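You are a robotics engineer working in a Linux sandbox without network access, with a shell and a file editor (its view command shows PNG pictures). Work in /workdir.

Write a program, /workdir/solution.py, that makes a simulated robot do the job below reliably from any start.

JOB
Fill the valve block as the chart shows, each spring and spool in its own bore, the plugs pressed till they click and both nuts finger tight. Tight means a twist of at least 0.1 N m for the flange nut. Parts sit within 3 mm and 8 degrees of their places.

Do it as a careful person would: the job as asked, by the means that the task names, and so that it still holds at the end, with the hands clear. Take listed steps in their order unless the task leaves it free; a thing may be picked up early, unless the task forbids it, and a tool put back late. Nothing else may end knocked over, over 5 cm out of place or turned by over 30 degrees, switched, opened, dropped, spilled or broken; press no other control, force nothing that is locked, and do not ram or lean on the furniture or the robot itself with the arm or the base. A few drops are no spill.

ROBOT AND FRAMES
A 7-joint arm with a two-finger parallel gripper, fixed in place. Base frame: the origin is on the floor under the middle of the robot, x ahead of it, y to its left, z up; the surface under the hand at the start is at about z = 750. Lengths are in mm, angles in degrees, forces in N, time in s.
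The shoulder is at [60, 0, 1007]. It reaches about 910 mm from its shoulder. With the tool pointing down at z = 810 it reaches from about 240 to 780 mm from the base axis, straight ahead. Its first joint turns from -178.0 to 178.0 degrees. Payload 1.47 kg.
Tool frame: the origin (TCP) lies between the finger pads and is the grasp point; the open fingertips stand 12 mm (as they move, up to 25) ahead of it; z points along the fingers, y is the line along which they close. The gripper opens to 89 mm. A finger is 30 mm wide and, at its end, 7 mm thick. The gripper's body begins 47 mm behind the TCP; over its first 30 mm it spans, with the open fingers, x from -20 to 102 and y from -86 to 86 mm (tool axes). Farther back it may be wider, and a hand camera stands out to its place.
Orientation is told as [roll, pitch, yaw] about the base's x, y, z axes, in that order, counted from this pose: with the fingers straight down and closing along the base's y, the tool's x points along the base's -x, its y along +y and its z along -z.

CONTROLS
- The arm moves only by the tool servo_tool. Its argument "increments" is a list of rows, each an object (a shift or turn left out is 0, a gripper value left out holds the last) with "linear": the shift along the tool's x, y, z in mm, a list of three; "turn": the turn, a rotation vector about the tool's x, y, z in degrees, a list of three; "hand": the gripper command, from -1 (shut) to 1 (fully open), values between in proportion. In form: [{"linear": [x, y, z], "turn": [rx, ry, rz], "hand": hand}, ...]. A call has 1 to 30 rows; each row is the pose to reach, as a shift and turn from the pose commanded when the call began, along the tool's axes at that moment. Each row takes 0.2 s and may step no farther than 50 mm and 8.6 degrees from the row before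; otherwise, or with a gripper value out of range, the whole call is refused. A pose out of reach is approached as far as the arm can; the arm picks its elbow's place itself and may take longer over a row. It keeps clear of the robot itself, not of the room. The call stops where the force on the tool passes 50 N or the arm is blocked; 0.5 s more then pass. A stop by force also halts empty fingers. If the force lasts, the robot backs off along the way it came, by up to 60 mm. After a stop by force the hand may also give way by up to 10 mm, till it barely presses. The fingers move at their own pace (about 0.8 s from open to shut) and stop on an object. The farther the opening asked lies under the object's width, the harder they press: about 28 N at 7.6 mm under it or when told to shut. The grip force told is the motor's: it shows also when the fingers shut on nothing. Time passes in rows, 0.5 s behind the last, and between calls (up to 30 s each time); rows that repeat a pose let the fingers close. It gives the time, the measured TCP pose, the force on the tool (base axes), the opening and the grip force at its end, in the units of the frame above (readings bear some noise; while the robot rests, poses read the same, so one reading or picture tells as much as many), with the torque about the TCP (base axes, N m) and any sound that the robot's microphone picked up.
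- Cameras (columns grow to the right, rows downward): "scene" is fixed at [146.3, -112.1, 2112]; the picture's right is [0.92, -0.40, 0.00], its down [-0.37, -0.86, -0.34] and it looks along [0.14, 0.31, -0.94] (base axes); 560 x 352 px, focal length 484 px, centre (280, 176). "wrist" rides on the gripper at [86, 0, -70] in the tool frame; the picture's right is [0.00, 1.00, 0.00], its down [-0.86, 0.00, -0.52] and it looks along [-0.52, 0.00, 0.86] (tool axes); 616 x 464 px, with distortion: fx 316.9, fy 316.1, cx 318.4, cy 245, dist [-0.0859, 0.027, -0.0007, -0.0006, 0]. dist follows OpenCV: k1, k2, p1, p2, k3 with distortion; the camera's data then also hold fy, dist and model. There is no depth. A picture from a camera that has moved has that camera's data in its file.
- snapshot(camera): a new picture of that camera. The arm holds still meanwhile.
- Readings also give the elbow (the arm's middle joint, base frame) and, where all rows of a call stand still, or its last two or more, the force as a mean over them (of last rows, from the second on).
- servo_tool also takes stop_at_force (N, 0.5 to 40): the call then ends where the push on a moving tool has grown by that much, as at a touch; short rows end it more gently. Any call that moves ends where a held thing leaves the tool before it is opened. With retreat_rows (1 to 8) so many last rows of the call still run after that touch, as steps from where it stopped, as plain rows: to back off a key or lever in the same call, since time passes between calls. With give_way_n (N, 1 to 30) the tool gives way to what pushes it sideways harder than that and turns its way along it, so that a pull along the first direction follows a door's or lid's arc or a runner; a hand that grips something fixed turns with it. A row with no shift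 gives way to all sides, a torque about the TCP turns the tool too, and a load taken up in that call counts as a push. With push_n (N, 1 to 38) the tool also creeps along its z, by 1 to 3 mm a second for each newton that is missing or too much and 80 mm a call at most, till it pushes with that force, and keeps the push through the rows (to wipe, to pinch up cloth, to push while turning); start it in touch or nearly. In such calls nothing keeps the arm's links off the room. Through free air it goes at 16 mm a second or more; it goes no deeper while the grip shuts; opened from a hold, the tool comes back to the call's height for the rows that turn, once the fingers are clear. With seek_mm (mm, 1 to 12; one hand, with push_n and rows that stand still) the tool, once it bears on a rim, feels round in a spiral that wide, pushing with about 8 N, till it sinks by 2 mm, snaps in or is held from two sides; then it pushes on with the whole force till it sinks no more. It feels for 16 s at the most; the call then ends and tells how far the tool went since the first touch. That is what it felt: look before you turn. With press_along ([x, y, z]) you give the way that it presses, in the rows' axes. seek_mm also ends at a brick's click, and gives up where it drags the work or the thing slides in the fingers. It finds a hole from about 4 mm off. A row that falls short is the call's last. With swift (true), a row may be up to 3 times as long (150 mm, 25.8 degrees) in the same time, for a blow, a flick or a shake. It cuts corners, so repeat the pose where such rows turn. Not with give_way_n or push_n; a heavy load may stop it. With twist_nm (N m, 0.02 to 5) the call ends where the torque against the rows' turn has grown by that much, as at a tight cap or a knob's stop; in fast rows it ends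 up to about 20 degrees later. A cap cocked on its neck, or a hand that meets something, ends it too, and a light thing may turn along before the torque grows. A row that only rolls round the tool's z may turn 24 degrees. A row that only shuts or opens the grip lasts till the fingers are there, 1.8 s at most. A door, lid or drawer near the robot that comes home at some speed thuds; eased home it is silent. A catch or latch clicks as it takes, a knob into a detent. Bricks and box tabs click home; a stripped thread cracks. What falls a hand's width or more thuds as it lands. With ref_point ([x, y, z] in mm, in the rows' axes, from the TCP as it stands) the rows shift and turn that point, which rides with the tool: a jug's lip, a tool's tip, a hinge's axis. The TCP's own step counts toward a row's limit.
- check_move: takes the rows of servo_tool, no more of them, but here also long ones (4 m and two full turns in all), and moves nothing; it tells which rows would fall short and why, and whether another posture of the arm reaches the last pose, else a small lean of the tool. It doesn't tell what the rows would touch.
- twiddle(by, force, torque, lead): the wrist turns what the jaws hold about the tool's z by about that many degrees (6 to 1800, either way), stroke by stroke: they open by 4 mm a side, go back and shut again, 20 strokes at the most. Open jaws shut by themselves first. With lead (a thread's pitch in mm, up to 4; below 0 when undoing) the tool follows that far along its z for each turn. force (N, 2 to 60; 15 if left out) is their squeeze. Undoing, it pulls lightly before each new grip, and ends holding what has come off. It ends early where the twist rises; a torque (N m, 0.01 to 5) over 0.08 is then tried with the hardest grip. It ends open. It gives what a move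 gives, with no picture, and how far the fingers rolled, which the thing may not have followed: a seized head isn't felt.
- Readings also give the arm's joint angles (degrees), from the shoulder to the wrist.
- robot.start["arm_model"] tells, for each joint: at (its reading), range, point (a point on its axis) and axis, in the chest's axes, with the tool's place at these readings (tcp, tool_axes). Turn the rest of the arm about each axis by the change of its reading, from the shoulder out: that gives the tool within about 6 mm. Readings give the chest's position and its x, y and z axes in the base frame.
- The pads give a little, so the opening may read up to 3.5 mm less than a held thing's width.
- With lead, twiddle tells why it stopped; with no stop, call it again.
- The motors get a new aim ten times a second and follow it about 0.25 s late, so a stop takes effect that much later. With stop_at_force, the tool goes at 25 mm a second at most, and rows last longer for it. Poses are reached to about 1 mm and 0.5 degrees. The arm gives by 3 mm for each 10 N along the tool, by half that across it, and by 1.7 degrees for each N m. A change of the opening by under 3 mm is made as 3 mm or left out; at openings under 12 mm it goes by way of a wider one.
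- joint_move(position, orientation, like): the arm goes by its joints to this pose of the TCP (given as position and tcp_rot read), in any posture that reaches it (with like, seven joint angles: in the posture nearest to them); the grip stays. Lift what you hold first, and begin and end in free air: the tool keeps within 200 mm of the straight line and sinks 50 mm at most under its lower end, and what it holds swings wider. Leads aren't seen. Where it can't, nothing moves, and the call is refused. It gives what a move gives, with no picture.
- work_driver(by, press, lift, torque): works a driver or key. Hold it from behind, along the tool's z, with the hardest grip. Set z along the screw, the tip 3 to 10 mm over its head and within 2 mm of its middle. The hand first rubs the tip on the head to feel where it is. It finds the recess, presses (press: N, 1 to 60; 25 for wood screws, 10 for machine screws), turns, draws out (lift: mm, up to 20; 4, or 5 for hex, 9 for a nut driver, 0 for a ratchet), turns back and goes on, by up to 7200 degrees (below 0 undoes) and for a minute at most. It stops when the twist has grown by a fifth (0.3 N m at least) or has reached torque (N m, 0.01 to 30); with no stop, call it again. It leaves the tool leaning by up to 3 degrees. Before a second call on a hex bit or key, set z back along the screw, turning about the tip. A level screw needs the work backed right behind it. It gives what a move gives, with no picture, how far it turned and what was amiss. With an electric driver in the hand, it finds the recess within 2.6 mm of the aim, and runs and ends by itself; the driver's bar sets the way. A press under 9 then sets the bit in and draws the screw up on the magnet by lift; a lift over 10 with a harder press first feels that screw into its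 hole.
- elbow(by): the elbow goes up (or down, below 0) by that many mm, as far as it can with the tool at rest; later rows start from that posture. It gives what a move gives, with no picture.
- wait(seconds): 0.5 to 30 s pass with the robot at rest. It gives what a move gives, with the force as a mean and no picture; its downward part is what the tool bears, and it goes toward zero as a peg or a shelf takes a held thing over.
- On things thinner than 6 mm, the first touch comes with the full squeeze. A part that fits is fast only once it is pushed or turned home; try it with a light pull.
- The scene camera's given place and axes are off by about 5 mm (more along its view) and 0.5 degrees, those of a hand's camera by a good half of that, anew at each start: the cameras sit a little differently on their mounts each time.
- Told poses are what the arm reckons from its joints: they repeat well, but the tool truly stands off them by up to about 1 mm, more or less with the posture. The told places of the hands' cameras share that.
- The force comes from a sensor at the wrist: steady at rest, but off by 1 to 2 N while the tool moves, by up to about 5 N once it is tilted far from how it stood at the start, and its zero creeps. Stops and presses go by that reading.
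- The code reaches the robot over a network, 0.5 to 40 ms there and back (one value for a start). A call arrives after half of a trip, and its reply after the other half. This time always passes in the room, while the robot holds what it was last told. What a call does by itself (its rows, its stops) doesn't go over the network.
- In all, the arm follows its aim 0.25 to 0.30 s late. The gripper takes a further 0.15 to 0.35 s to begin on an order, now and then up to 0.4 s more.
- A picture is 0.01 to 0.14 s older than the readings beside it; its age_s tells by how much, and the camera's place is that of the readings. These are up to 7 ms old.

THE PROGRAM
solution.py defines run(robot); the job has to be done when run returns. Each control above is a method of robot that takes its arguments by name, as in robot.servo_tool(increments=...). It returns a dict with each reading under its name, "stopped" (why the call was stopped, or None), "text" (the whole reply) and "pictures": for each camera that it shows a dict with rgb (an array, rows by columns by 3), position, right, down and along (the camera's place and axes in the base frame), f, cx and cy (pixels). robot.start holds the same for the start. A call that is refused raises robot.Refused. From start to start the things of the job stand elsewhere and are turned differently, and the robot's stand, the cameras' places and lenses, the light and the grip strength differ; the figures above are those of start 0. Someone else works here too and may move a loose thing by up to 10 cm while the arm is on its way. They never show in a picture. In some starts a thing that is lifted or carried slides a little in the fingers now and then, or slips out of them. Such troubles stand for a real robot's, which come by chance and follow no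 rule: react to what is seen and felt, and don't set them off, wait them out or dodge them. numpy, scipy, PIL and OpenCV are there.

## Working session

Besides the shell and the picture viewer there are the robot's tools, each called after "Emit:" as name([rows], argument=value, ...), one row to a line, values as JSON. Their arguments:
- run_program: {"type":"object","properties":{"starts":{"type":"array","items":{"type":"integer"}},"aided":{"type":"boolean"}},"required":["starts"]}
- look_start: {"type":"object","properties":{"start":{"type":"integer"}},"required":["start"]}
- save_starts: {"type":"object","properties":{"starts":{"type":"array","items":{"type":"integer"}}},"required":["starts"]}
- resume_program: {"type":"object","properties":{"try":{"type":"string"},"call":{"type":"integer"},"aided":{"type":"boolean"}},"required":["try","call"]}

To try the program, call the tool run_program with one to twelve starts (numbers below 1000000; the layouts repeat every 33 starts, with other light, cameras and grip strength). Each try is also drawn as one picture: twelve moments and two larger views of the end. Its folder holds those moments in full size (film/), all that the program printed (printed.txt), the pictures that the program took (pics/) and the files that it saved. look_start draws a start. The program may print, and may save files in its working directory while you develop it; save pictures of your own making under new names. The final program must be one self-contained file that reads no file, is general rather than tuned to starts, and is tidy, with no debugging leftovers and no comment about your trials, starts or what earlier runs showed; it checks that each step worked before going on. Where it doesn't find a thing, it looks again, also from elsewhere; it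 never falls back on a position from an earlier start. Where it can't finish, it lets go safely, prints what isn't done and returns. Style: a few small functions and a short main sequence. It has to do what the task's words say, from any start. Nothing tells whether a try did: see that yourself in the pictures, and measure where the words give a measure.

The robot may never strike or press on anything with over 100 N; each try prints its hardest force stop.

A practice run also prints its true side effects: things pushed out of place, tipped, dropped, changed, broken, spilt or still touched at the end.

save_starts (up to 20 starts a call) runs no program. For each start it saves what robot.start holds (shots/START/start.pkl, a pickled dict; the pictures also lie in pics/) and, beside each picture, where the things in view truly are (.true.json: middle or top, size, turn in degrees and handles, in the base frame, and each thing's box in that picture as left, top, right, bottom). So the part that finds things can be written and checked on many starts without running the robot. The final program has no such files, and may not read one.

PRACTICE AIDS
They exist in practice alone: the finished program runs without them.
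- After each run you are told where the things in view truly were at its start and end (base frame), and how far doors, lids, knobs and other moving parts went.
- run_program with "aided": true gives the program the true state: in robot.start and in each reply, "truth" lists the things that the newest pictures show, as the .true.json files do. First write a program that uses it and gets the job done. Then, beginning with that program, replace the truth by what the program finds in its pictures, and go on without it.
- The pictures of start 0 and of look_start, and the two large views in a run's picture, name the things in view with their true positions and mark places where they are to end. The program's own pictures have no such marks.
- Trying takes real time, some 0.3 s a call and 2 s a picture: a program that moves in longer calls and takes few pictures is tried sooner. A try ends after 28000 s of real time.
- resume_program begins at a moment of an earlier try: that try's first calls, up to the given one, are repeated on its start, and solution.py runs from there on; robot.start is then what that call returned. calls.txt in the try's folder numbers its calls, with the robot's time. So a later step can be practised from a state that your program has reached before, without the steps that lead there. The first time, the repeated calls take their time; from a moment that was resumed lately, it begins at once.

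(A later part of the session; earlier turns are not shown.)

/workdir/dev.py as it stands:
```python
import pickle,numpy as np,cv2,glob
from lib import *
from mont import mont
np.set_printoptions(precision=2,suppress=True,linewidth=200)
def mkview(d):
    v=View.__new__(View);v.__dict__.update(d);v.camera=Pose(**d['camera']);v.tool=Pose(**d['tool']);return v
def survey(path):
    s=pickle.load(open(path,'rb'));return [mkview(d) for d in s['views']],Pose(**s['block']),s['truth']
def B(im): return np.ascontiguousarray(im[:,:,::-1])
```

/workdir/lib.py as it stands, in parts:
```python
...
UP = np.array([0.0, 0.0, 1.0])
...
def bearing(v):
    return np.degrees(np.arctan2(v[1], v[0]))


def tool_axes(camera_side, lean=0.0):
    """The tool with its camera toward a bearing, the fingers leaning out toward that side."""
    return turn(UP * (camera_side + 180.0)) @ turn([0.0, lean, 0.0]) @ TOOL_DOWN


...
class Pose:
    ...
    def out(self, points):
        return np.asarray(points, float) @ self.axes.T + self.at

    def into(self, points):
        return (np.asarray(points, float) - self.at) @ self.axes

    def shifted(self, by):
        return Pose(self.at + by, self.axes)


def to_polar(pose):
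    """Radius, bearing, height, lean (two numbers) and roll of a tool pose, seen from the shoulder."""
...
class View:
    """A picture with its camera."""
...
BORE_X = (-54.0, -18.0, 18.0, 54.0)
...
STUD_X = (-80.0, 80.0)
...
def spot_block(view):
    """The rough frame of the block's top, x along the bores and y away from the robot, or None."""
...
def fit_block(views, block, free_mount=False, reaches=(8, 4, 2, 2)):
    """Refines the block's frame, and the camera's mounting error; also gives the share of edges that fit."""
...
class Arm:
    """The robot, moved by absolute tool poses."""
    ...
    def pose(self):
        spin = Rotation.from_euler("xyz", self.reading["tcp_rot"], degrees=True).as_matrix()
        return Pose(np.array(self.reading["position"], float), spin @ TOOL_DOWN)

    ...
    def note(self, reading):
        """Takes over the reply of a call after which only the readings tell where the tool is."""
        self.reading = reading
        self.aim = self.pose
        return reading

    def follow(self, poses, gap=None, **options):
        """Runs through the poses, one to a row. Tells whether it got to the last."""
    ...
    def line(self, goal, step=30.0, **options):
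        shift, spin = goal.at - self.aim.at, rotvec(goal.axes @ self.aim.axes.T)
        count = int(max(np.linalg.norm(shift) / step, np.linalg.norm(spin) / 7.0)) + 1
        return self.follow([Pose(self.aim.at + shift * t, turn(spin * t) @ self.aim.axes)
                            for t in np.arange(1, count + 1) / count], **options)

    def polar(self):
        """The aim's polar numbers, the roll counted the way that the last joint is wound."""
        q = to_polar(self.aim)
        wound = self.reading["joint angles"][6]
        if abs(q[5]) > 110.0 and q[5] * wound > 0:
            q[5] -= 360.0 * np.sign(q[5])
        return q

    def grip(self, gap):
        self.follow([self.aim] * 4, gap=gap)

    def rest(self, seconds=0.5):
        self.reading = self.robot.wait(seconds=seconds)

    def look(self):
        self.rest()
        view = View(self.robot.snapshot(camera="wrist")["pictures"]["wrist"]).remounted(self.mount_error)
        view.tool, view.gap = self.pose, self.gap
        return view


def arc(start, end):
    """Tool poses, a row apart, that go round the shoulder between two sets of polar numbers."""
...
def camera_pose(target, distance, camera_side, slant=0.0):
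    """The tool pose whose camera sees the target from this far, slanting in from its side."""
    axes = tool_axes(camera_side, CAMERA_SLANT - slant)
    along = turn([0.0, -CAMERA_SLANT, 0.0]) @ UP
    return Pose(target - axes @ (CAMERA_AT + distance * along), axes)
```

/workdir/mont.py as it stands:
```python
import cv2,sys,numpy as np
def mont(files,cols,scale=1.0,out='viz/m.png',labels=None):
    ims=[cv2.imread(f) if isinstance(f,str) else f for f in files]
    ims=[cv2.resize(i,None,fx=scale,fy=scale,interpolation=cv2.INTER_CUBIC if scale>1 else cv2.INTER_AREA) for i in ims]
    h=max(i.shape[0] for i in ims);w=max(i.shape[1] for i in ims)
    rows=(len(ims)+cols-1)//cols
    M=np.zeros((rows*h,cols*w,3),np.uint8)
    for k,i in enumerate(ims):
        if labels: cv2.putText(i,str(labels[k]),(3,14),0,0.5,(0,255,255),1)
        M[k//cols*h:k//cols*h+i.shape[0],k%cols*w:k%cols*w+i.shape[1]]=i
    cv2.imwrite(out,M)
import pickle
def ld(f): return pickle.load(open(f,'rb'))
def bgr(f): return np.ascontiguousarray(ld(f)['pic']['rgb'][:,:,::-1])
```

View /workdir/viz/m.png

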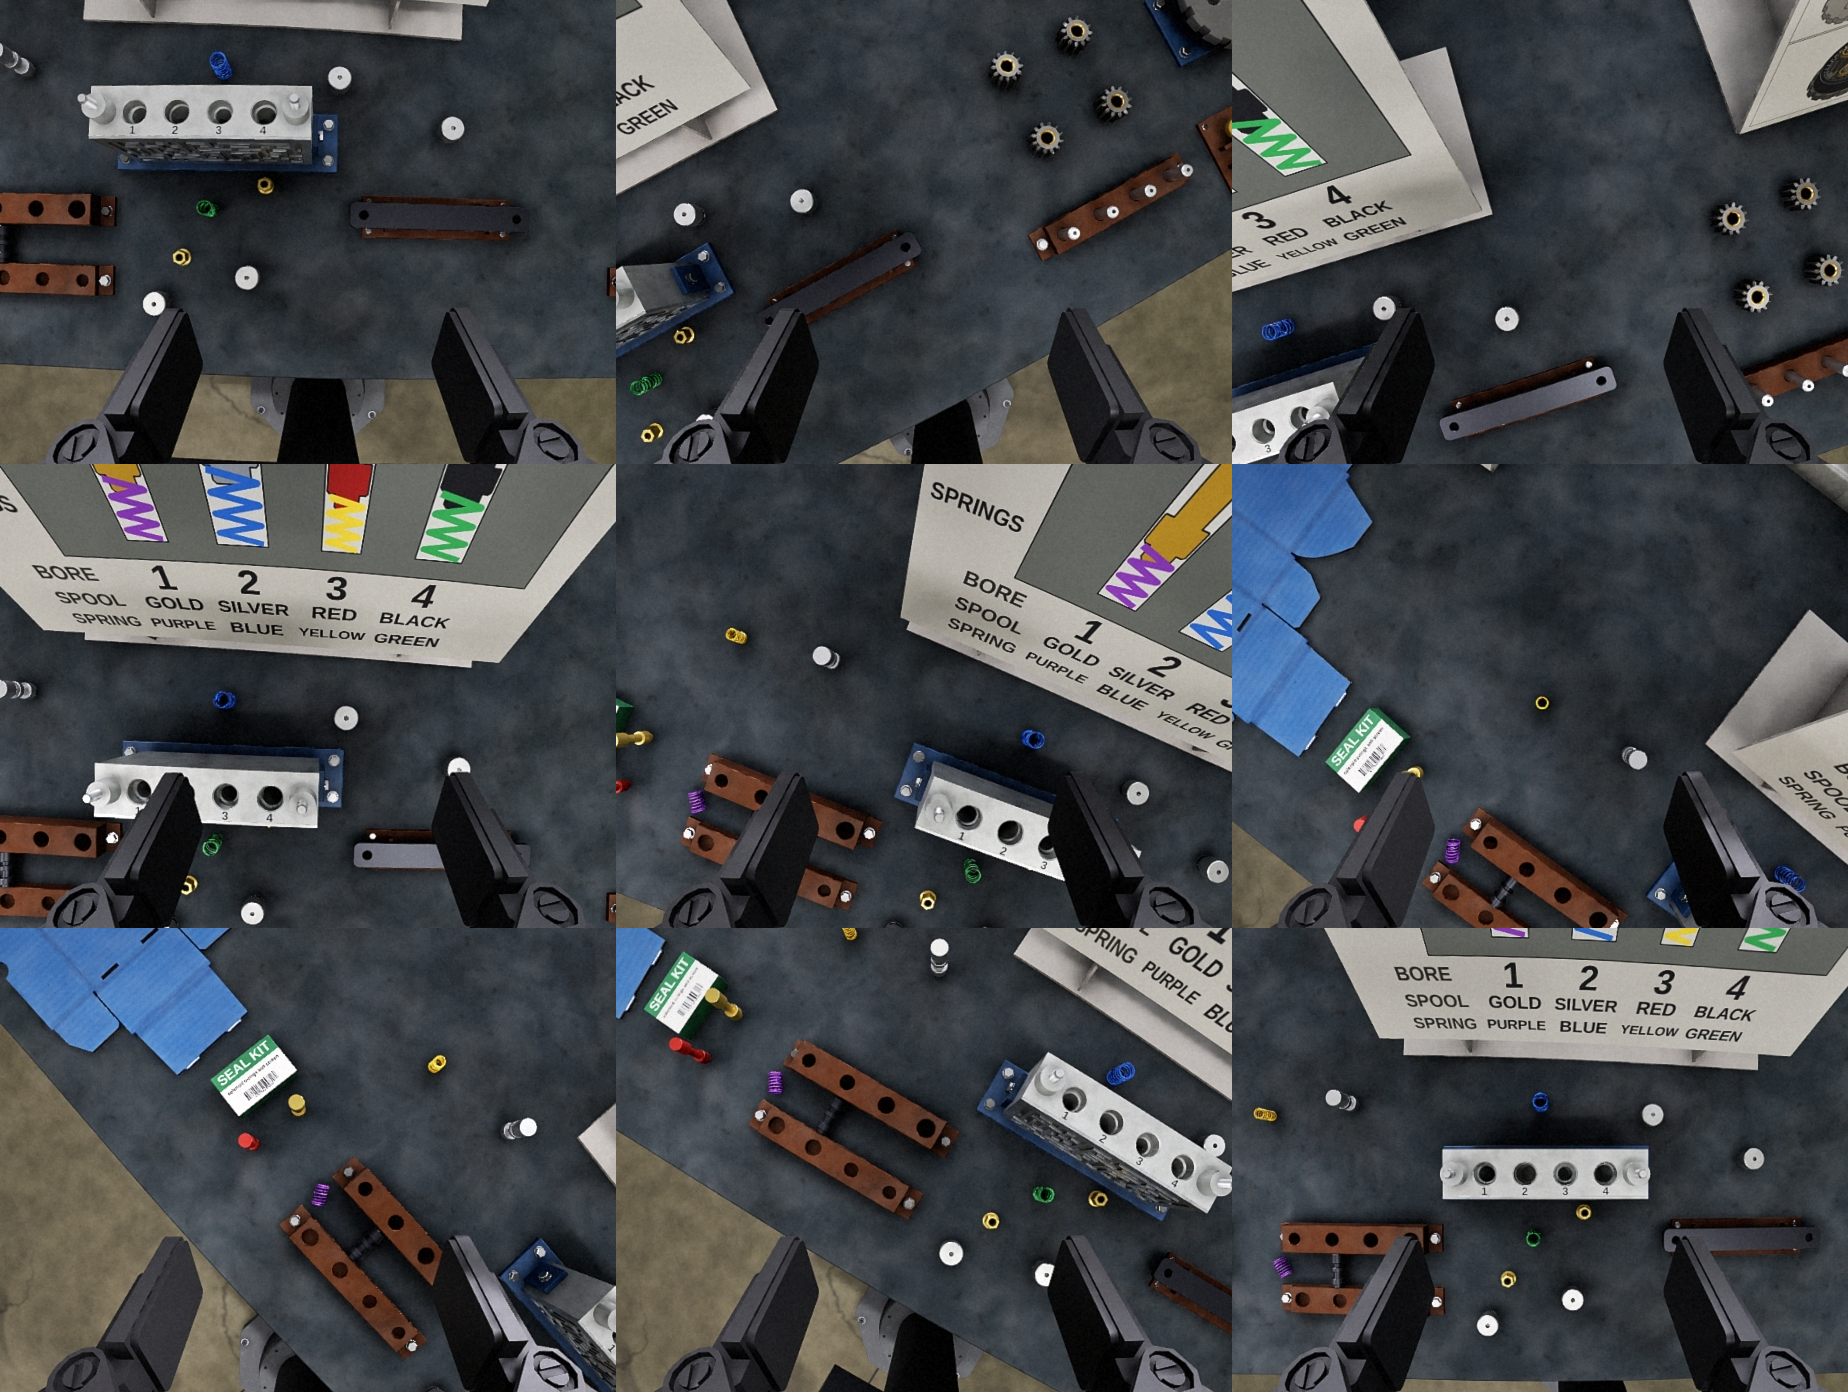

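```bash
cd /workdir; cat > devrun.py <<'E'
import pickle,time
LOG=open('log.txt','w')
np.set_printoptions(precision=2,suppress=True,linewidth=200)
def log(*a): print(*a,file=LOG,flush=True)
def save(v,name,**kw):
    pickle.dump(v.__dict__|{'camera':v.camera.__dict__,'tool':v.tool.__dict__}|kw,open(name+'.pkl','wb'))
SKIP=('time','position','tcp_rot','wrist_force','wrist_torque','finger_gap','grasp_force','joint angles','stopped','text','truth','pictures','elbow','chest position','chest axes',"joints allow a turn about the tool's z of")
def show(r,tag=''): log(tag,r['time'],r['position'],r['wrist_force'],r['wrist_torque'],r['finger_gap'],r['grasp_force'],(r['stopped'] or '')[:70],{k:v for k,v in r.items() if k not in SKIP and not k.startswith('stopped')})
def go(arm,pose,**kw):
    ok=arm.follow(arc(arm.polar(),to_polar(pose)),**kw)
    if not ok: log('short',arm.reading['text'],pose.at)
E
cat > exp4.py <<'E'
def run(robot):
    arm=Arm(robot);t0=time.time()
    T=robot.start['truth']
    if isinstance(T,dict): T=T['things']
    block=spot_block(View(robot.start['pictures']['scene']))
    back=bearing(block.axes[:,1])
    go(arm,camera_pose(block.at,280,back))
    v=[arm.look()]
    block,_,qual=fit_block(v,spot_block(v[0]))
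    for s,u in ((-90,0),(-90,70),(90,0)):
        go(arm,Pose(block.out([u,0,115]),tool_axes(back+s)));v.append(arm.look())
    block,m,qual=fit_block(v,block,True,(12,8,4,2,2));log(block.at,bearing(block.axes[:,0]),m,qual)
    arm.mount_error=m
    back=bearing(block.axes[:,1])
    def tru(name):
        arm.rest();r=robot.snapshot(camera='scene')
        log('   truth',[(block.into(t['centre']).round(1).tolist(),t['tilt'],t['foot_top_z']) for t in r['truth'] if t['name']==name and abs(block.into(t['centre'])[1])<25])
    def fetch(t,g,side,tag,w=None):
        w=w or t['size'][0];top=t['foot_top_z'][1];c=np.array(t['centre'])
        ax=tool_axes(side)
        go(arm,Pose(np.r_[c[:2],930],ax),gap=w+16)
        arm.line(Pose(np.r_[c[:2],top+60],ax));save(arm.look(),tag+'_hover')
        arm.line(Pose(np.r_[c[:2],top-g+24.7],ax),step=10);save(arm.look(),tag+'_open')
        arm.grip(0);show(arm.reading,tag+' grip')
        arm.line(arm.aim.shifted(UP*40));save(arm.look(),tag+'_held');show(arm.reading,' lifted')
        arm.line(Pose(np.r_[c[:2],930],ax))
        return top-t['foot_top_z'][0]-g+24.7
    def over(x,z,side,tag):
        go(arm,Pose(block.out([x,0,100]),tool_axes(back+side)))
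        arm.line(Pose(block.out([x,0,z]),tool_axes(back+side)));save(arm.look(),tag+'_over')
    def get(n): return [t for t in T if t['name']==n]
    sides={'silver spool':back+90,'green spring':back+60,'black spool':back+100,'purple spring':back-90}
    for k,(a,b) in enumerate((('purple','gold'),('blue','silver'),('yellow','red'),('green','black'))):
        for name in (a+' spring',b+' spool'):
            tag=name.split()[0]
            L=fetch(get(name)[0],8 if 'spring' in name else 10,sides.get(name,back+90),tag)
            over(BORE_X[k],L+4,90,tag)
            arm.line(Pose(block.out([BORE_X[k],0,27]),arm.aim.axes),step=3,stop_at_force=3);show(arm.reading,' in');log(block.into(arm.pose.at))
            arm.grip(get(name)[0]['size'][0]+8);show(arm.reading,' open')
            arm.line(Pose(block.out([BORE_X[k],0,100]),arm.aim.axes))
            arm.line(Pose(block.out([BORE_X[k]+70,0,100]),arm.aim.axes));save(arm.look(),tag+'_done');tru(name)
    for k,t in enumerate(get('bore plug')):
        tag='plug%d'%k
        L=fetch(t,9,back-90 if k!=2 else back-20,tag)
        over(BORE_X[k],L+4,90,tag)
        for f in (3,10,10,10):
            arm.line(Pose(block.out([BORE_X[k],0,20]),arm.aim.axes),step=1.5,stop_at_force=f);show(arm.reading,' in');log(block.into(arm.pose.at))
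            if 'click' in arm.reading['text']: log(arm.reading['text']);break
        arm.grip(34);show(arm.reading,' open')
        arm.line(Pose(block.out([BORE_X[k],0,100]),arm.aim.axes));save(arm.look(),tag+'_done');tru('bore plug')
    t=get('retaining bar')[0]
    L=fetch(t,7,back+90,'bar',26)
    over(0,L+30,90,'bar')
    arm.line(Pose(block.out([0,0,20]),arm.aim.axes),step=2,stop_at_force=4);show(arm.reading,' in');log(block.into(arm.pose.at))
    arm.grip(40);arm.line(Pose(block.out([0,0,110]),arm.aim.axes));save(arm.look(),'bar_done');tru('retaining bar')
    for k,t in enumerate(get('flange nut')):
        tag='nut%d'%k
        L=fetch(t,7,back+90,tag)
        over(STUD_X[k],L+30,0,tag)
        arm.line(Pose(block.out([STUD_X[k],0,40]),arm.aim.axes),step=1,stop_at_force=3);show(arm.reading,' in');log(block.into(arm.pose.at))
        for j in range(4):
            r=arm.note(robot.twiddle(by=1080,lead=1.25,torque=0.15));show(r,'tw');log(block.into(arm.pose.at),r['tcp_rot'])
            if j==0: log(r['text'])
            if 'twist' in r['text'] or 'torque rose' in r['text']: break
        arm.line(arm.aim.shifted(UP*70));save(arm.look(),tag+'_done');tru('flange nut')
    log(arm.reading['time'],time.time()-t0)
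E
cat lib.py devrun.py exp4.py > solution.py
```

```text
(no output)
```

Emit:
run_program(starts=[0], aided=true)

```text
start 0: the program ran to its end; ended at 577 s after 381 calls; force stops 2, the hardest at 50 N; side effects: none; picture: runs/007_start0/film.png
truly, at the start (base frame, mm): purple spring middle [476.0, 225.0, 761.0], turned -93.0 degrees; gold spool middle [366.0, 174.0, 771.0], turned 30.0 degrees; blue spring middle [224.0, 239.0, 763.0], turned -150.0 degrees; silver spool middle [520.0, 359.0, 769.0], turned -3.0 degrees; yellow spring middle [302.0, 179.0, 760.0], turned -73.0 degrees; red spool middle [105.0, 511.0, 772.0], turned -154.0 degrees; green spring middle [213.0, 585.0, 762.0], turned 117.0 degrees; black spool middle [235.0, 622.0, 770.0], turned -132.0 degrees; retaining bar middle [566.0, 120.0, 764.0], turned -45.0 degrees; bore plug middle [418.0, 145.0, 760.0], turned 114.0 degrees; bore plug middle [372.0, 261.0, 760.0], turned -113.0 degrees; bore plug middle [545.0, 222.0, 760.0], turned 75.0 degrees; bore plug middle [308.0, 273.0, 760.0], turned -157.0 degrees; flange nut middle [481.0, 103.0, 755.0], turned 161.0 degrees; flange nut middle [552.0, -56.0, 755.0], turned -79.0 degrees
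truly, at the end (base frame, mm): purple spring middle [476.0, 225.0, 761.0], turned -93.0 degrees; red spool middle [473.0, 320.0, 801.0], turned -149.0 degrees; retaining bar middle [455.0, 330.0, 861.0], turned -49.0 degrees; bore plug middle [421.0, 371.0, 837.0], turned -66.0 degrees; bore plug middle [448.0, 345.0, 841.0], turned 63.0 degrees; bore plug middle [545.0, 222.0, 760.0], turned 75.0 degrees; bore plug middle [498.0, 294.0, 837.0], turned 30.0 degrees; flange nut middle [403.0, 389.0, 859.0], turned 21.0 degrees; valve chart middle [575.0, 515.0, 908.0], turned -51.0 degrees; pinion pin middle [682.0, -88.0, 772.0], turned -45.0 degrees
truly, parts that move: blue mailer right inner wall turns from 90 (shut) to 0 (open) degrees: 0 at the start, 0 to 0 on the way, 0 at the end; blue mailer right wall top turns from 90 (shut) to 0 (open) degrees: 0 at the start, 0 to 0 on the way, 0 at the end; blue mailer right outer wall turns from 90 (shut) to 0 (open) degrees: -0 at the start, -0 to -0 on the way, -0 at the end; blue mailer right front ear turns from 90 (shut) to 0 (open) degrees: -0 at the start, -0 to -0 on the way, -0 at the end; blue mailer right back ear turns from 90 (shut) to 0 (open) degrees: 0 at the start, 0 to 0 on the way, 0 at the end; blue mailer right lid wing turns from 90 (shut) to 0 (open) degrees: 0 at the start, 0 to 0 on the way, 0 at the end; blue mailer front wall turns from 90 (shut) to 0 (open) degrees: 0 at the start, 0 to 0 on the way, 0 at the end; blue mailer back wall turns from 90 (shut) to 0 (open) degrees: -0 at the start, -0 to -0 on the way, -0 at the end
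```

```bash
cd /workdir; for d in $(ls -d runs/*/ | tail -1); do echo $d; cut -c1-330 ${d}log.txt; done
```

```text
runs/007_start0/
[459.51 331.25 831.45] -45.11214191384331 [ 0.18  1.35 -0.6  -0.13  0.16  0.34] 0.9191919191919192
purple grip 33.9 [478.7, 224.2, 808.4] [0.0, -0.3, -0.1] [0.04, 0.0, 0.0] 0.0 22.2  {'mean force': [-0.07, -0.31, 0.05], 'stops so far': '1, the hardest at 50 N'}
 lifted 35.9 [478.4, 224.1, 848.6] [0.2, -0.3, 0.0] [0.04, 0.02, -0.01] 0.0 21.4  {'mean force': [-0.03, -0.22, -0.08], 'stops so far': '1, the hardest at 50 N'}
 in 46.4 [421.7, 370.1, 858.1] [0.4, -0.3, 0.3] [0.04, 0.01, 0.0] 0.0 21.5  {'stops so far': '1, the hardest at 50 N'}
[-54.2    0.63  26.65]
 open 48.4 [421.6, 369.8, 859.0] [-0.9, -0.9, 2.5] [0.11, 0.02, 0.02] 21.6 0.0  {'mean force': [-0.62, -0.72, 2.0], 'stops so far': '1, the hardest at 50 N'}
   truth []
gold grip 61.5 [365.9, 174.0, 808.3] [-0.1, 0.0, 0.0] [0.01, -0.02, 0.0] 14.4 27.7  {'mean force': [-0.05, -0.12, -0.06], 'stops so far': '1, the hardest at 50 N'}
 lifted 63.5 [366.0, 174.6, 848.3] [0.2, -0.5, -0.2] [0.08, 0.03, 0.0] 14.4 28.4  {'mean force': [-0.06, -0.34, -0.3], 'stops so far': '1, the hardest at 50 N'}
 in 70.7 [421.6, 370.1, 876.8] [0.0, -0.2, -0.3] [0.04, 0.01, 0.0] 14.4 27.6 stopped in row 8: the force on the tool changed by as much as was aske {'stops so far': '1, the hardest at 50 N'}
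[-54.27   0.56  45.35]
 open 72.5 [421.6, 370.2, 876.7] [0.1, -0.2, 0.0] [0.03, 0.01, -0.01] 22.0 0.0  {'mean force': [0.1, -0.26, -0.05], 'stops so far': '1, the hardest at 50 N'}
   truth [([-54.6, 0.1, -46.4], 0, [764.0, 807.0])]
blue grip 85.9 [224.3, 238.6, 792.4] [0.3, -0.4, 0.0] [0.06, 0.05, 0.0] 16.8 27.8  {'mean force': [0.05, -0.26, -0.01], 'stops so far': '1, the hardest at 50 N'}
 lifted 87.9 [223.9, 238.8, 832.5] [-0.1, -0.1, -0.1] [0.03, -0.02, 0.0] 16.8 27.7  {'mean force': [0.13, -0.26, -0.22], 'stops so far': '1, the hardest at 50 N'}
 in 95.5 [447.0, 343.6, 858.9] [0.0, -0.4, 1.4] [0.01, 0.01, 0.01] 16.8 27.8  {'stops so far': '1, the hardest at 50 N'}
[-17.57  -0.15  27.45]
 open 97.3 [447.2, 343.8, 858.8] [0.4, 0.5, 2.3] [-0.02, -0.03, 0.01] 24.8 0.0  {'mean force': [0.34, 0.07, 2.22], 'stops so far': '1, the hardest at 50 N'}
   truth [([-18.6, 0.8, -54.4], 0, [764.0, 790.0])]
silver grip 109.9 [520.4, 358.8, 803.5] [-0.3, -0.7, 0.5] [0.08, 0.02, 0.0] 17.6 28.1  {'mean force': [0.29, -0.21, 2.28], 'stops so far': '1, the hardest at 50 N'}
 lifted 111.9 [520.1, 358.4, 843.8] [0.0, -0.3, -0.6] [0.06, -0.01, 0.0] 17.6 28.1  {'mean force': [0.08, -0.39, -0.68], 'stops so far': '1, the hardest at 50 N'}
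 in 119.6 [446.6, 344.6, 859.0] [-0.3, 0.7, 0.1] [0.06, 0.06, 0.0] 17.6 27.5 stopped in row 11: the force on the tool changed by as much as was ask {'stops so far': '1, the hardest at 50 N'}
[-18.56   0.27  27.55]
 open 121.4 [446.8, 344.3, 859.0] [0.3, -0.3, -0.2] [0.04, 0.05, 0.0] 26.4 0.0  {'mean force': [0.08, -0.01, 0.05], 'stops so far': '1, the hardest at 50 N'}
   truth [([-18.6, 0.8, -27.4], 0, [785.0, 824.0])]
yellow grip 134.8 [302.0, 178.1, 786.3] [0.2, -0.5, -0.3] [0.07, 0.04, 0.0] 12.3 28.6  {'mean force': [0.04, -0.39, -0.1], 'stops so far': '1, the hardest at 50 N'}
 lifted 136.8 [301.9, 178.5, 826.4] [0.1, -0.4, -0.2] [0.06, 0.02, -0.01] 12.3 28.2  {'mean force': [-0.03, -0.32, -0.15], 'stops so far': '1, the hardest at 50 N'}
 in 144.3 [472.6, 318.1, 858.9] [0.1, 0.1, 0.6] [0.08, 0.01, 0.0] 12.3 27.8 stopped in row 5: the force on the tool changed by as much as was aske {'stops so far': '1, the hardest at 50 N'}
[18.56 -0.01 27.45]
 open 146.1 [472.6, 318.1, 859.0] [0.3, -0.6, 0.4] [0.07, 0.04, 0.0] 20.4 0.0  {'mean force': [0.21, -0.3, 0.37], 'stops so far': '1, the hardest at 50 N'}
   truth [([17.5, 1.6, -57.4], 0, [764.0, 784.0])]
red grip 160.7 [104.4, 510.6, 809.7] [0.2, -0.3, -0.1] [0.04, 0.03, -0.01] 12.7 27.3  {'mean force': [0.14, -0.39, 0.04], 'stops so far': '1, the hardest at 50 N'}
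 lifted 162.7 [104.4, 510.7, 849.5] [0.1, -0.4, 0.0] [0.06, 0.03, 0.0] 12.7 27.8  {'mean force': [0.05, -0.45, -0.23], 'stops so far': '1, the hardest at 50 N'}
 in 172.0 [471.7, 318.5, 859.0] [1.6, 1.5, 0.8] [0.14, -0.03, 0.01] 12.7 28.0  {'stops so far': '1, the hardest at 50 N'}
[17.64 -0.36 27.55]
 open 173.8 [471.8, 318.5, 859.0] [0.2, 0.1, 2.9] [0.0, 0.02, 0.0] 20.4 0.0  {'mean force': [0.5, 0.2, 2.7], 'stops so far': '1, the hardest at 50 N'}
   truth [([17.5, 1.6, -30.4], 0, [779.0, 824.0])]
green grip 188.4 [212.6, 584.6, 791.1] [0.1, -0.4, 0.3] [0.07, 0.01, 0.0] 15.2 28.4  {'mean force': [0.18, -0.34, 0.03], 'stops so far': '1, the hardest at 50 N'}
 lifted 190.4 [212.3, 584.5, 831.0] [0.3, -0.4, 0.0] [0.06, 0.05, 0.0] 15.2 28.1  {'mean force': [0.17, -0.23, -0.07], 'stops so far': '1, the hardest at 50 N'}
 in 198.6 [497.8, 292.9, 865.4] [-0.4, -0.2, 0.7] [0.09, 0.01, -0.01] 15.2 28.2 stopped in row 6: the force on the tool changed by as much as was aske {'stops so far': '1, the hardest at 50 N'}
[54.2   0.06 33.95]
 open 200.3 [497.9, 292.9, 865.4] [0.1, -0.3, 0.1] [0.06, 0.02, -0.01] 23.1 0.1  {'mean force': [-0.04, -0.32, 0.08], 'stops so far': '1, the hardest at 50 N'}
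   truth [([53.6, 1.0, -55.4], 0, [764.0, 788.0])]
black grip 216.8 [233.0, 621.0, 805.8] [0.2, -0.3, 0.2] [0.05, 0.05, 0.0] 16.0 27.9  {'mean force': [0.14, -0.4, -0.03], 'stops so far': '1, the hardest at 50 N'}
 lifted 218.8 [233.1, 621.0, 845.7] [0.1, -0.3, -0.3] [0.06, 0.02, 0.0] 16.0 27.9  {'mean force': [0.08, -0.36, -0.3], 'stops so far': '1, the hardest at 50 N'}
 in 227.2 [497.1, 292.8, 875.0] [-0.7, -0.1, 0.4] [0.1, 0.05, -0.01] 16.0 28.0 stopped in row 7: the force on the tool changed by as much as was aske {'stops so far': '1, the hardest at 50 N'}
[53.78 -0.5  43.55]
 open 229.0 [497.1, 292.8, 875.0] [0.1, -0.4, -0.1] [0.07, 0.03, -0.01] 23.7 0.1  {'mean force': [0.01, -0.25, -0.03], 'stops so far': '1, the hardest at 50 N'}
   truth [([53.6, 1.0, -28.4], 0, [783.0, 824.0])]
plug0 grip 245.8 [417.5, 145.9, 785.5] [0.0, -0.1, 0.3] [0.01, 0.02, -0.01] 24.1 28.1  {'mean force': [0.04, -0.3, 0.26], 'stops so far': '1, the hardest at 50 N'}
 lifted 247.8 [417.8, 145.6, 825.5] [0.1, -0.4, -0.4] [0.05, 0.03, -0.01] 24.1 28.3  {'mean force': [0.13, -0.31, -0.36], 'stops so far': '1, the hardest at 50 N'}
 in 258.7 [422.1, 369.4, 866.8] [0.1, -0.7, -0.2] [0.08, 0.02, 0.0] 24.1 27.8 stopped in row 6: the force on the tool changed by as much as was aske {'stops so far': '1, the hardest at 50 N'}
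[-53.42   0.42  35.35]
 in 261.0 [421.8, 369.4, 862.7] [1.0, -1.1, 0.9] [0.03, 0.04, 0.0] 24.1 28.3 stopped in row 9: the force on the tool changed by as much as was aske {'stops so far': '1, the hardest at 50 N'}
[-53.64   0.21  31.25]
 in 262.6 [421.8, 369.4, 862.7] [0.5, -1.9, 1.1] [0.07, 0.0, 0.0] 24.1 28.0 stopped in row 5: the force on the tool changed by as much as was aske {'stops so far': '1, the hardest at 50 N'}
[-53.64   0.21  31.25]
 in 264.2 [421.8, 369.5, 862.7] [2.1, -2.0, 0.8] [0.01, -0.01, -0.01] 24.1 28.2 stopped in row 5: the force on the tool changed by as much as was aske {'stops so far': '1, the hardest at 50 N'}
[-53.71   0.28  31.25]
 open 266.0 [420.9, 370.0, 862.5] [0.4, -0.4, -0.2] [0.07, 0.07, -0.02] 33.5 0.1  {'mean force': [0.63, -0.59, -0.04], 'stops so far': '1, the hardest at 50 N'}
   truth [([-55.3, 0.8, 5.6], 0, [827.0, 847.0]), ([137.7, -16.5, -71.4], 0, [750.0, 770.0])]
plug1 grip 281.5 [370.7, 261.9, 784.9] [0.3, -0.7, 0.0] [0.12, 0.04, -0.01] 24.1 27.9  {'mean force': [0.21, -0.36, -0.03], 'stops so far': '1, the hardest at 50 N'}
 lifted 283.5 [370.9, 261.9, 824.9] [0.3, -0.3, -0.5] [0.05, 0.04, -0.01] 24.1 28.0  {'mean force': [0.21, -0.48, -0.46], 'stops so far': '1, the hardest at 50 N'}
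 in 293.7 [445.5, 345.0, 868.7] [0.2, -0.3, -0.5] [0.05, 0.02, -0.01] 24.1 27.7 stopped in row 4: the force on the tool changed by as much as was aske {'stops so far': '1, the hardest at 50 N'}
[-19.62  -0.22  37.25]
 in 295.3 [446.1, 345.1, 868.9] [-0.1, -0.7, 0.7] [0.05, 0.05, -0.01] 24.1 28.2 stopped in row 5: the force on the tool changed by as much as was aske {'stops so far': '1, the hardest at 50 N'}
[-19.27   0.27  37.45]
 in 296.9 [446.1, 344.7, 868.9] [-0.3, -1.5, 0.6] [0.04, 0.05, -0.01] 24.1 28.1 stopped in row 5: the force on the tool changed by as much as was aske {'stops so far': '1, the hardest at 50 N'}
[-18.99  -0.01  37.45]
 in 298.6 [446.1, 344.7, 868.9] [-0.1, -0.5, 0.6] [0.05, 0.01, -0.01] 24.1 27.8 stopped in row 5: the force on the tool changed by as much as was aske {'stops so far': '1, the hardest at 50 N'}
[-18.99  -0.01  37.45]
 open 300.3 [446.1, 344.7, 868.9] [0.2, -0.3, 0.0] [0.05, 0.04, -0.01] 33.5 0.1  {'mean force': [0.15, -0.33, -0.07], 'stops so far': '1, the hardest at 50 N'}
   truth [([-55.3, 0.8, 5.6], 0, [827.0, 847.0]), ([-17.9, 1.5, 9.6], 38, [825.0, 856.0]), ([137.7, -16.5, -71.4], 0, [750.0, 770.0])]
plug2 grip 314.2 [547.8, 221.0, 819.2] [0.0, -0.4, -0.4] [0.06, 0.01, -0.01] 0.0 22.5  {'mean force': [0.11, -0.48, -0.09], 'stops so far': '2, the hardest at 50 N'}
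 lifted 316.2 [547.6, 221.6, 859.2] [0.4, -0.2, -0.3] [0.03, 0.05, -0.01] 0.0 22.4  {'mean force': [0.1, -0.23, -0.39], 'stops so far': '2, the hardest at 50 N'}
 in 326.1 [472.4, 319.5, 858.1] [0.0, -0.6, 0.4] [0.06, 0.03, 0.0] 0.0 22.8 stopped in row 11: the force on the tool changed by as much as was ask {'stops so far': '2, the hardest at 50 N'}
[17.43  0.84 26.65]
 in 327.8 [472.5, 319.5, 858.1] [0.0, -0.9, 1.0] [0.06, 0.07, 0.0] 0.0 22.8 stopped in row 5: the force on the tool changed by as much as was aske {'stops so far': '2, the hardest at 50 N'}
[17.5   0.91 26.65]
 in 329.5 [472.5, 319.6, 858.1] [0.1, -0.6, 0.6] [0.03, 0.06, 0.0] 0.0 22.8 stopped in row 5: the force on the tool changed by as much as was aske {'stops so far': '2, the hardest at 50 N'}
[17.43  0.98 26.65]
 in 331.2 [472.6, 319.6, 858.1] [0.1, -0.8, 0.7] [0.05, 0.08, 0.0] 0.0 22.8 stopped in row 5: the force on the tool changed by as much as was aske {'stops so far': '2, the hardest at 50 N'}
[17.5   1.05 26.65]
 open 333.1 [472.0, 318.7, 858.6] [-0.2, -0.5, 0.8] [0.06, 0.07, 0.01] 34.1 0.0  {'mean force': [-0.13, -0.58, 0.72], 'stops so far': '2, the hardest at 50 N'}
   truth [([-55.3, 0.8, 5.6], 0, [827.0, 847.0]), ([-17.9, 1.5, 9.6], 38, [825.0, 856.0]), ([137.7, -16.5, -71.4], 0, [750.0, 770.0])]
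plug3 grip 349.1 [307.7, 271.9, 785.5] [0.3, -0.4, 0.0] [0.05, 0.05, -0.01] 24.1 27.8  {'mean force': [0.27, -0.39, -0.17], 'stops so far': '2, the hardest at 50 N'}
 lifted 351.2 [307.6, 271.9, 826.1] [0.3, -0.3, -0.3] [0.05, 0.05, -0.01] 24.1 28.2  {'mean force': [0.18, -0.35, -0.35], 'stops so far': '2, the hardest at 50 N'}
 in 361.8 [497.5, 293.4, 867.7] [0.1, 0.3, 0.0] [0.06, 0.04, -0.01] 23.7 28.1 stopped in row 5: the force on the tool changed by as much as was aske {'stops so far': '2, the hardest at 50 N'}
[53.63  0.2  36.25]
 in 364.1 [497.2, 293.3, 862.7] [0.6, 2.0, 0.8] [0.14, 0.07, -0.01] 23.7 27.9 stopped in row 9: the force on the tool changed by as much as was aske {'stops so far': '2, the hardest at 50 N'}
[53.49 -0.08 31.25]
 in 365.8 [497.4, 293.3, 862.7] [1.1, 2.3, 0.1] [0.14, 0.03, 0.0] 23.7 28.3 stopped in row 5: the force on the tool changed by as much as was aske {'stops so far': '2, the hardest at 50 N'}
[53.63  0.06 31.25]
 in 367.4 [497.4, 293.2, 862.7] [1.1, 2.3, 0.5] [0.14, 0.05, 0.0] 23.7 28.2 stopped in row 5: the force on the tool changed by as much as was aske {'stops so far': '2, the hardest at 50 N'}
[53.7  -0.01 31.25]
 open 369.1 [497.6, 291.3, 862.8] [0.4, -0.4, -0.2] [0.07, 0.07, -0.01] 33.5 0.0  {'mean force': [0.57, 0.58, -0.1], 'stops so far': '2, the hardest at 50 N'}
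   truth [([-55.3, 0.8, 5.6], 0, [827.0, 847.0]), ([-17.9, 1.5, 9.6], 38, [825.0, 856.0]), ([137.7, -16.5, -71.4], 0, [750.0, 770.0]), ([53.6, 1.0, 5.6], 0, [827.0, 847.0])]
bar grip 381.2 [566.3, 118.4, 785.2] [-0.7, -0.3, 1.8] [0.18, 0.14, 0.05] 26.0 28.3  {'mean force': [0.3, -0.4, 0.17], 'stops so far': '2, the hardest at 50 N'}
 lifted 383.2 [566.1, 118.1, 825.2] [0.1, -0.4, -2.0] [0.06, 0.02, -0.01] 26.0 27.9  {'mean force': [0.39, -0.34, -2.06], 'stops so far': '2, the hardest at 50 N'}
 in 390.2 [460.2, 329.9, 879.2] [0.6, 0.0, 0.2] [0.09, 0.09, 0.03] 26.0 28.1 stopped in row 5: the force on the tool changed by as much as was aske {'stops so far': '2, the hardest at 50 N'}
[ 1.45 -0.46 47.75]
   truth [([-0.9, 0.2, 25.6], 5, [846.0, 868.0])]
nut0 grip 404.2 [480.2, 102.1, 779.5] [0.6, -0.4, 0.3] [0.05, 0.07, -0.01] 13.3 27.7  {'mean force': [0.54, -0.44, 0.11], 'stops so far': '2, the hardest at 50 N'}
 lifted 406.3 [479.9, 102.6, 819.0] [0.6, -0.2, -0.3] [0.04, 0.1, -0.01] 13.3 28.6  {'mean force': [0.49, -0.38, -0.24], 'stops so far': '2, the hardest at 50 N'}
 in 414.6 [402.1, 387.3, 889.9] [1.2, -0.9, 0.3] [0.04, 0.13, -0.03] 12.7 27.9 stopped in row 3: the force on the tool changed by as much as was aske {'stops so far': '2, the hardest at 50 N'}
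[-80.22  -1.12  58.45]
tw 476.7 [402.9, 388.0, 885.6] [0.9, -0.3, -0.1] [0.06, 0.14, -0.01] 21.2 0.0  {'mean force': [0.51, -0.39, -0.2], 'stops so far': '2, the hardest at 50 N', 'fingers rolled': 1050.0, 'strokes': 7}
[-80.15  -0.06  54.15] [0.0, 0.7, 74.9]
time: 476.7
position: [402.9, 388.0, 885.6]
tcp_rot: [0.0, 0.7, 74.9]
wrist_force: [0.9, -0.3, -0.1]
mean force: [0.51, -0.39, -0.2]
wrist_torque: [0.06, 0.14, -0.01]
finger_gap: 21.2
grasp_force: 0.0
joint angles: [40.7, 14.7, 8.5, 112.4, -3.1, 53.8, 155.9]
elbow: [148.9, 87.0, 1277.1]
chest position: [0.0, -0.1, 1007.1]
chest axes: [[1.0, 0.0, 0.0], [0.0, 1.0, 0.0], [0.0, 0.0, 1.0]]
stops so far: 2, the hardest at 50 N
fingers rolled: 1050.0
strokes: 7
tw 522.6 [403.2, 388.7, 883.8] [0.4, -0.4, 0.0] [0.07, 0.07, -0.01] 21.2 0.0 the twist at the wrist rose to the torque asked for {'mean force': [0.48, -0.46, -0.09], 'stops so far': '2, the hardest at 50 N', 'fingers rolled': 423.0, 'strokes': 5}
[-80.44   0.65  52.35] [0.5, -0.3, -129.5]
   truth [([-80.8, 0.7, 27.6], 0, [854.0, 864.0])]
nut1 grip 536.8 [552.1, -55.5, 778.4] [0.4, -0.6, -0.2] [0.09, 0.07, 0.0] 13.3 27.7  {'mean force': [0.43, -0.6, -0.14], 'stops so far': '2, the hardest at 50 N'}
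 lifted 538.8 [552.3, -56.3, 818.8] [0.3, -0.5, -0.4] [0.07, 0.07, -0.01] 13.3 27.9  {'mean force': [0.36, -0.56, -0.35], 'stops so far': '2, the hardest at 50 N'}
 in 547.2 [518.4, 277.8, 901.2] [-0.4, -0.7, 2.5] [0.08, 0.06, -0.01] 13.3 27.9 stopped in row 5: the force on the tool changed by as much as was aske {'stops so far': '2, the hardest at 50 N'}
[79.43  4.   69.75]
tw 566.9 [520.7, 276.7, 899.4] [0.0, -0.4, 0.0] [0.08, 0.09, -0.01] 0.0 22.8 the grip shut on nothing {'mean force': [0.14, -0.55, 0.47], 'stops so far': '2, the hardest at 50 N', 'fingers rolled': 170.0, 'strokes': 2}
[81.84  4.86 67.95] [0.6, 0.3, -124.9]
time: 566.9
position: [520.7, 276.7, 899.4]
tcp_rot: [0.6, 0.3, -124.9]
wrist_force: [0.0, -0.4, 0.0]
mean force: [0.14, -0.55, 0.47]
wrist_torque: [0.08, 0.09, -0.01]
finger_gap: 0.0
grasp_force: 22.8
joint angles: [15.9, 16.9, 16.7, 107.8, -6.3, 55.7, -19.7]
elbow: [183.8, 51.0, 1273.0]
chest position: [0.0, -0.1, 1007.1]
chest axes: [[1.0, 0.0, 0.0], [0.0, 1.0, 0.0], [0.0, 0.0, 1.0]]
stops so far: 2, the hardest at 50 N
fingers rolled: 170.0
strokes: 2
stopped: the grip shut on nothing
tw 569.0 [520.7, 276.7, 899.4] [-0.1, -0.6, 0.1] [0.1, 0.08, -0.01] 0.0 22.7 the jaws are shut, and hold nothing {'mean force': [-0.05, -0.47, 0.14], 'stops so far': '2, the hardest at 50 N', 'fingers rolled': 0.0, 'strokes': 0}
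[81.84  4.86 67.95] [0.6, 0.3, -124.9]
tw 571.1 [520.7, 276.7, 899.4] [0.0, -0.7, 0.2] [0.09, 0.08, -0.02] 0.0 22.0 the jaws are shut, and hold nothing {'mean force': [-0.06, -0.61, 0.16], 'stops so far': '2, the hardest at 50 N', 'fingers rolled': 0.0, 'strokes': 0}
[81.84  4.86 67.95] [0.6, 0.3, -124.9]
tw 573.2 [520.7, 276.6, 899.4] [0.0, -0.7, 0.2] [0.08, 0.07, -0.01] 0.0 22.9 the jaws are shut, and hold nothing {'mean force': [-0.06, -0.67, 0.21], 'stops so far': '2, the hardest at 50 N', 'fingers rolled': 0.0, 'strokes': 0}
[81.91  4.78 67.95] [0.6, 0.3, -124.9]
   truth [([-80.8, 0.7, 27.6], 0, [854.0, 864.0])]
576.5 606.214647769928
```

```bash
cd /workdir; cat >> dev.py <<'E'
def lv(p): return mkview(pickle.load(open(p,'rb')))
E
python3 -c "
from dev import *
d='runs/007_start0/'
mont([B(lv(d+n+'.pkl').rgb)[160:400,240:400] for n in ['gold_held','blue_held','silver_held','yellow_held','red_held','black_held','plug0_held','nut0_held','gold_over','blue_over','silver_over','green_over','red_over','black_over','plug1_over','nut0_over']],8,1.5)
mont([B(lv(d+n+'.pkl').rgb) for n in ['bar_hover','bar_over','bar_done','black_done','plug3_done','black_hover']],3,.85,'viz/m2.png')
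"
```

```text
(no output)
```

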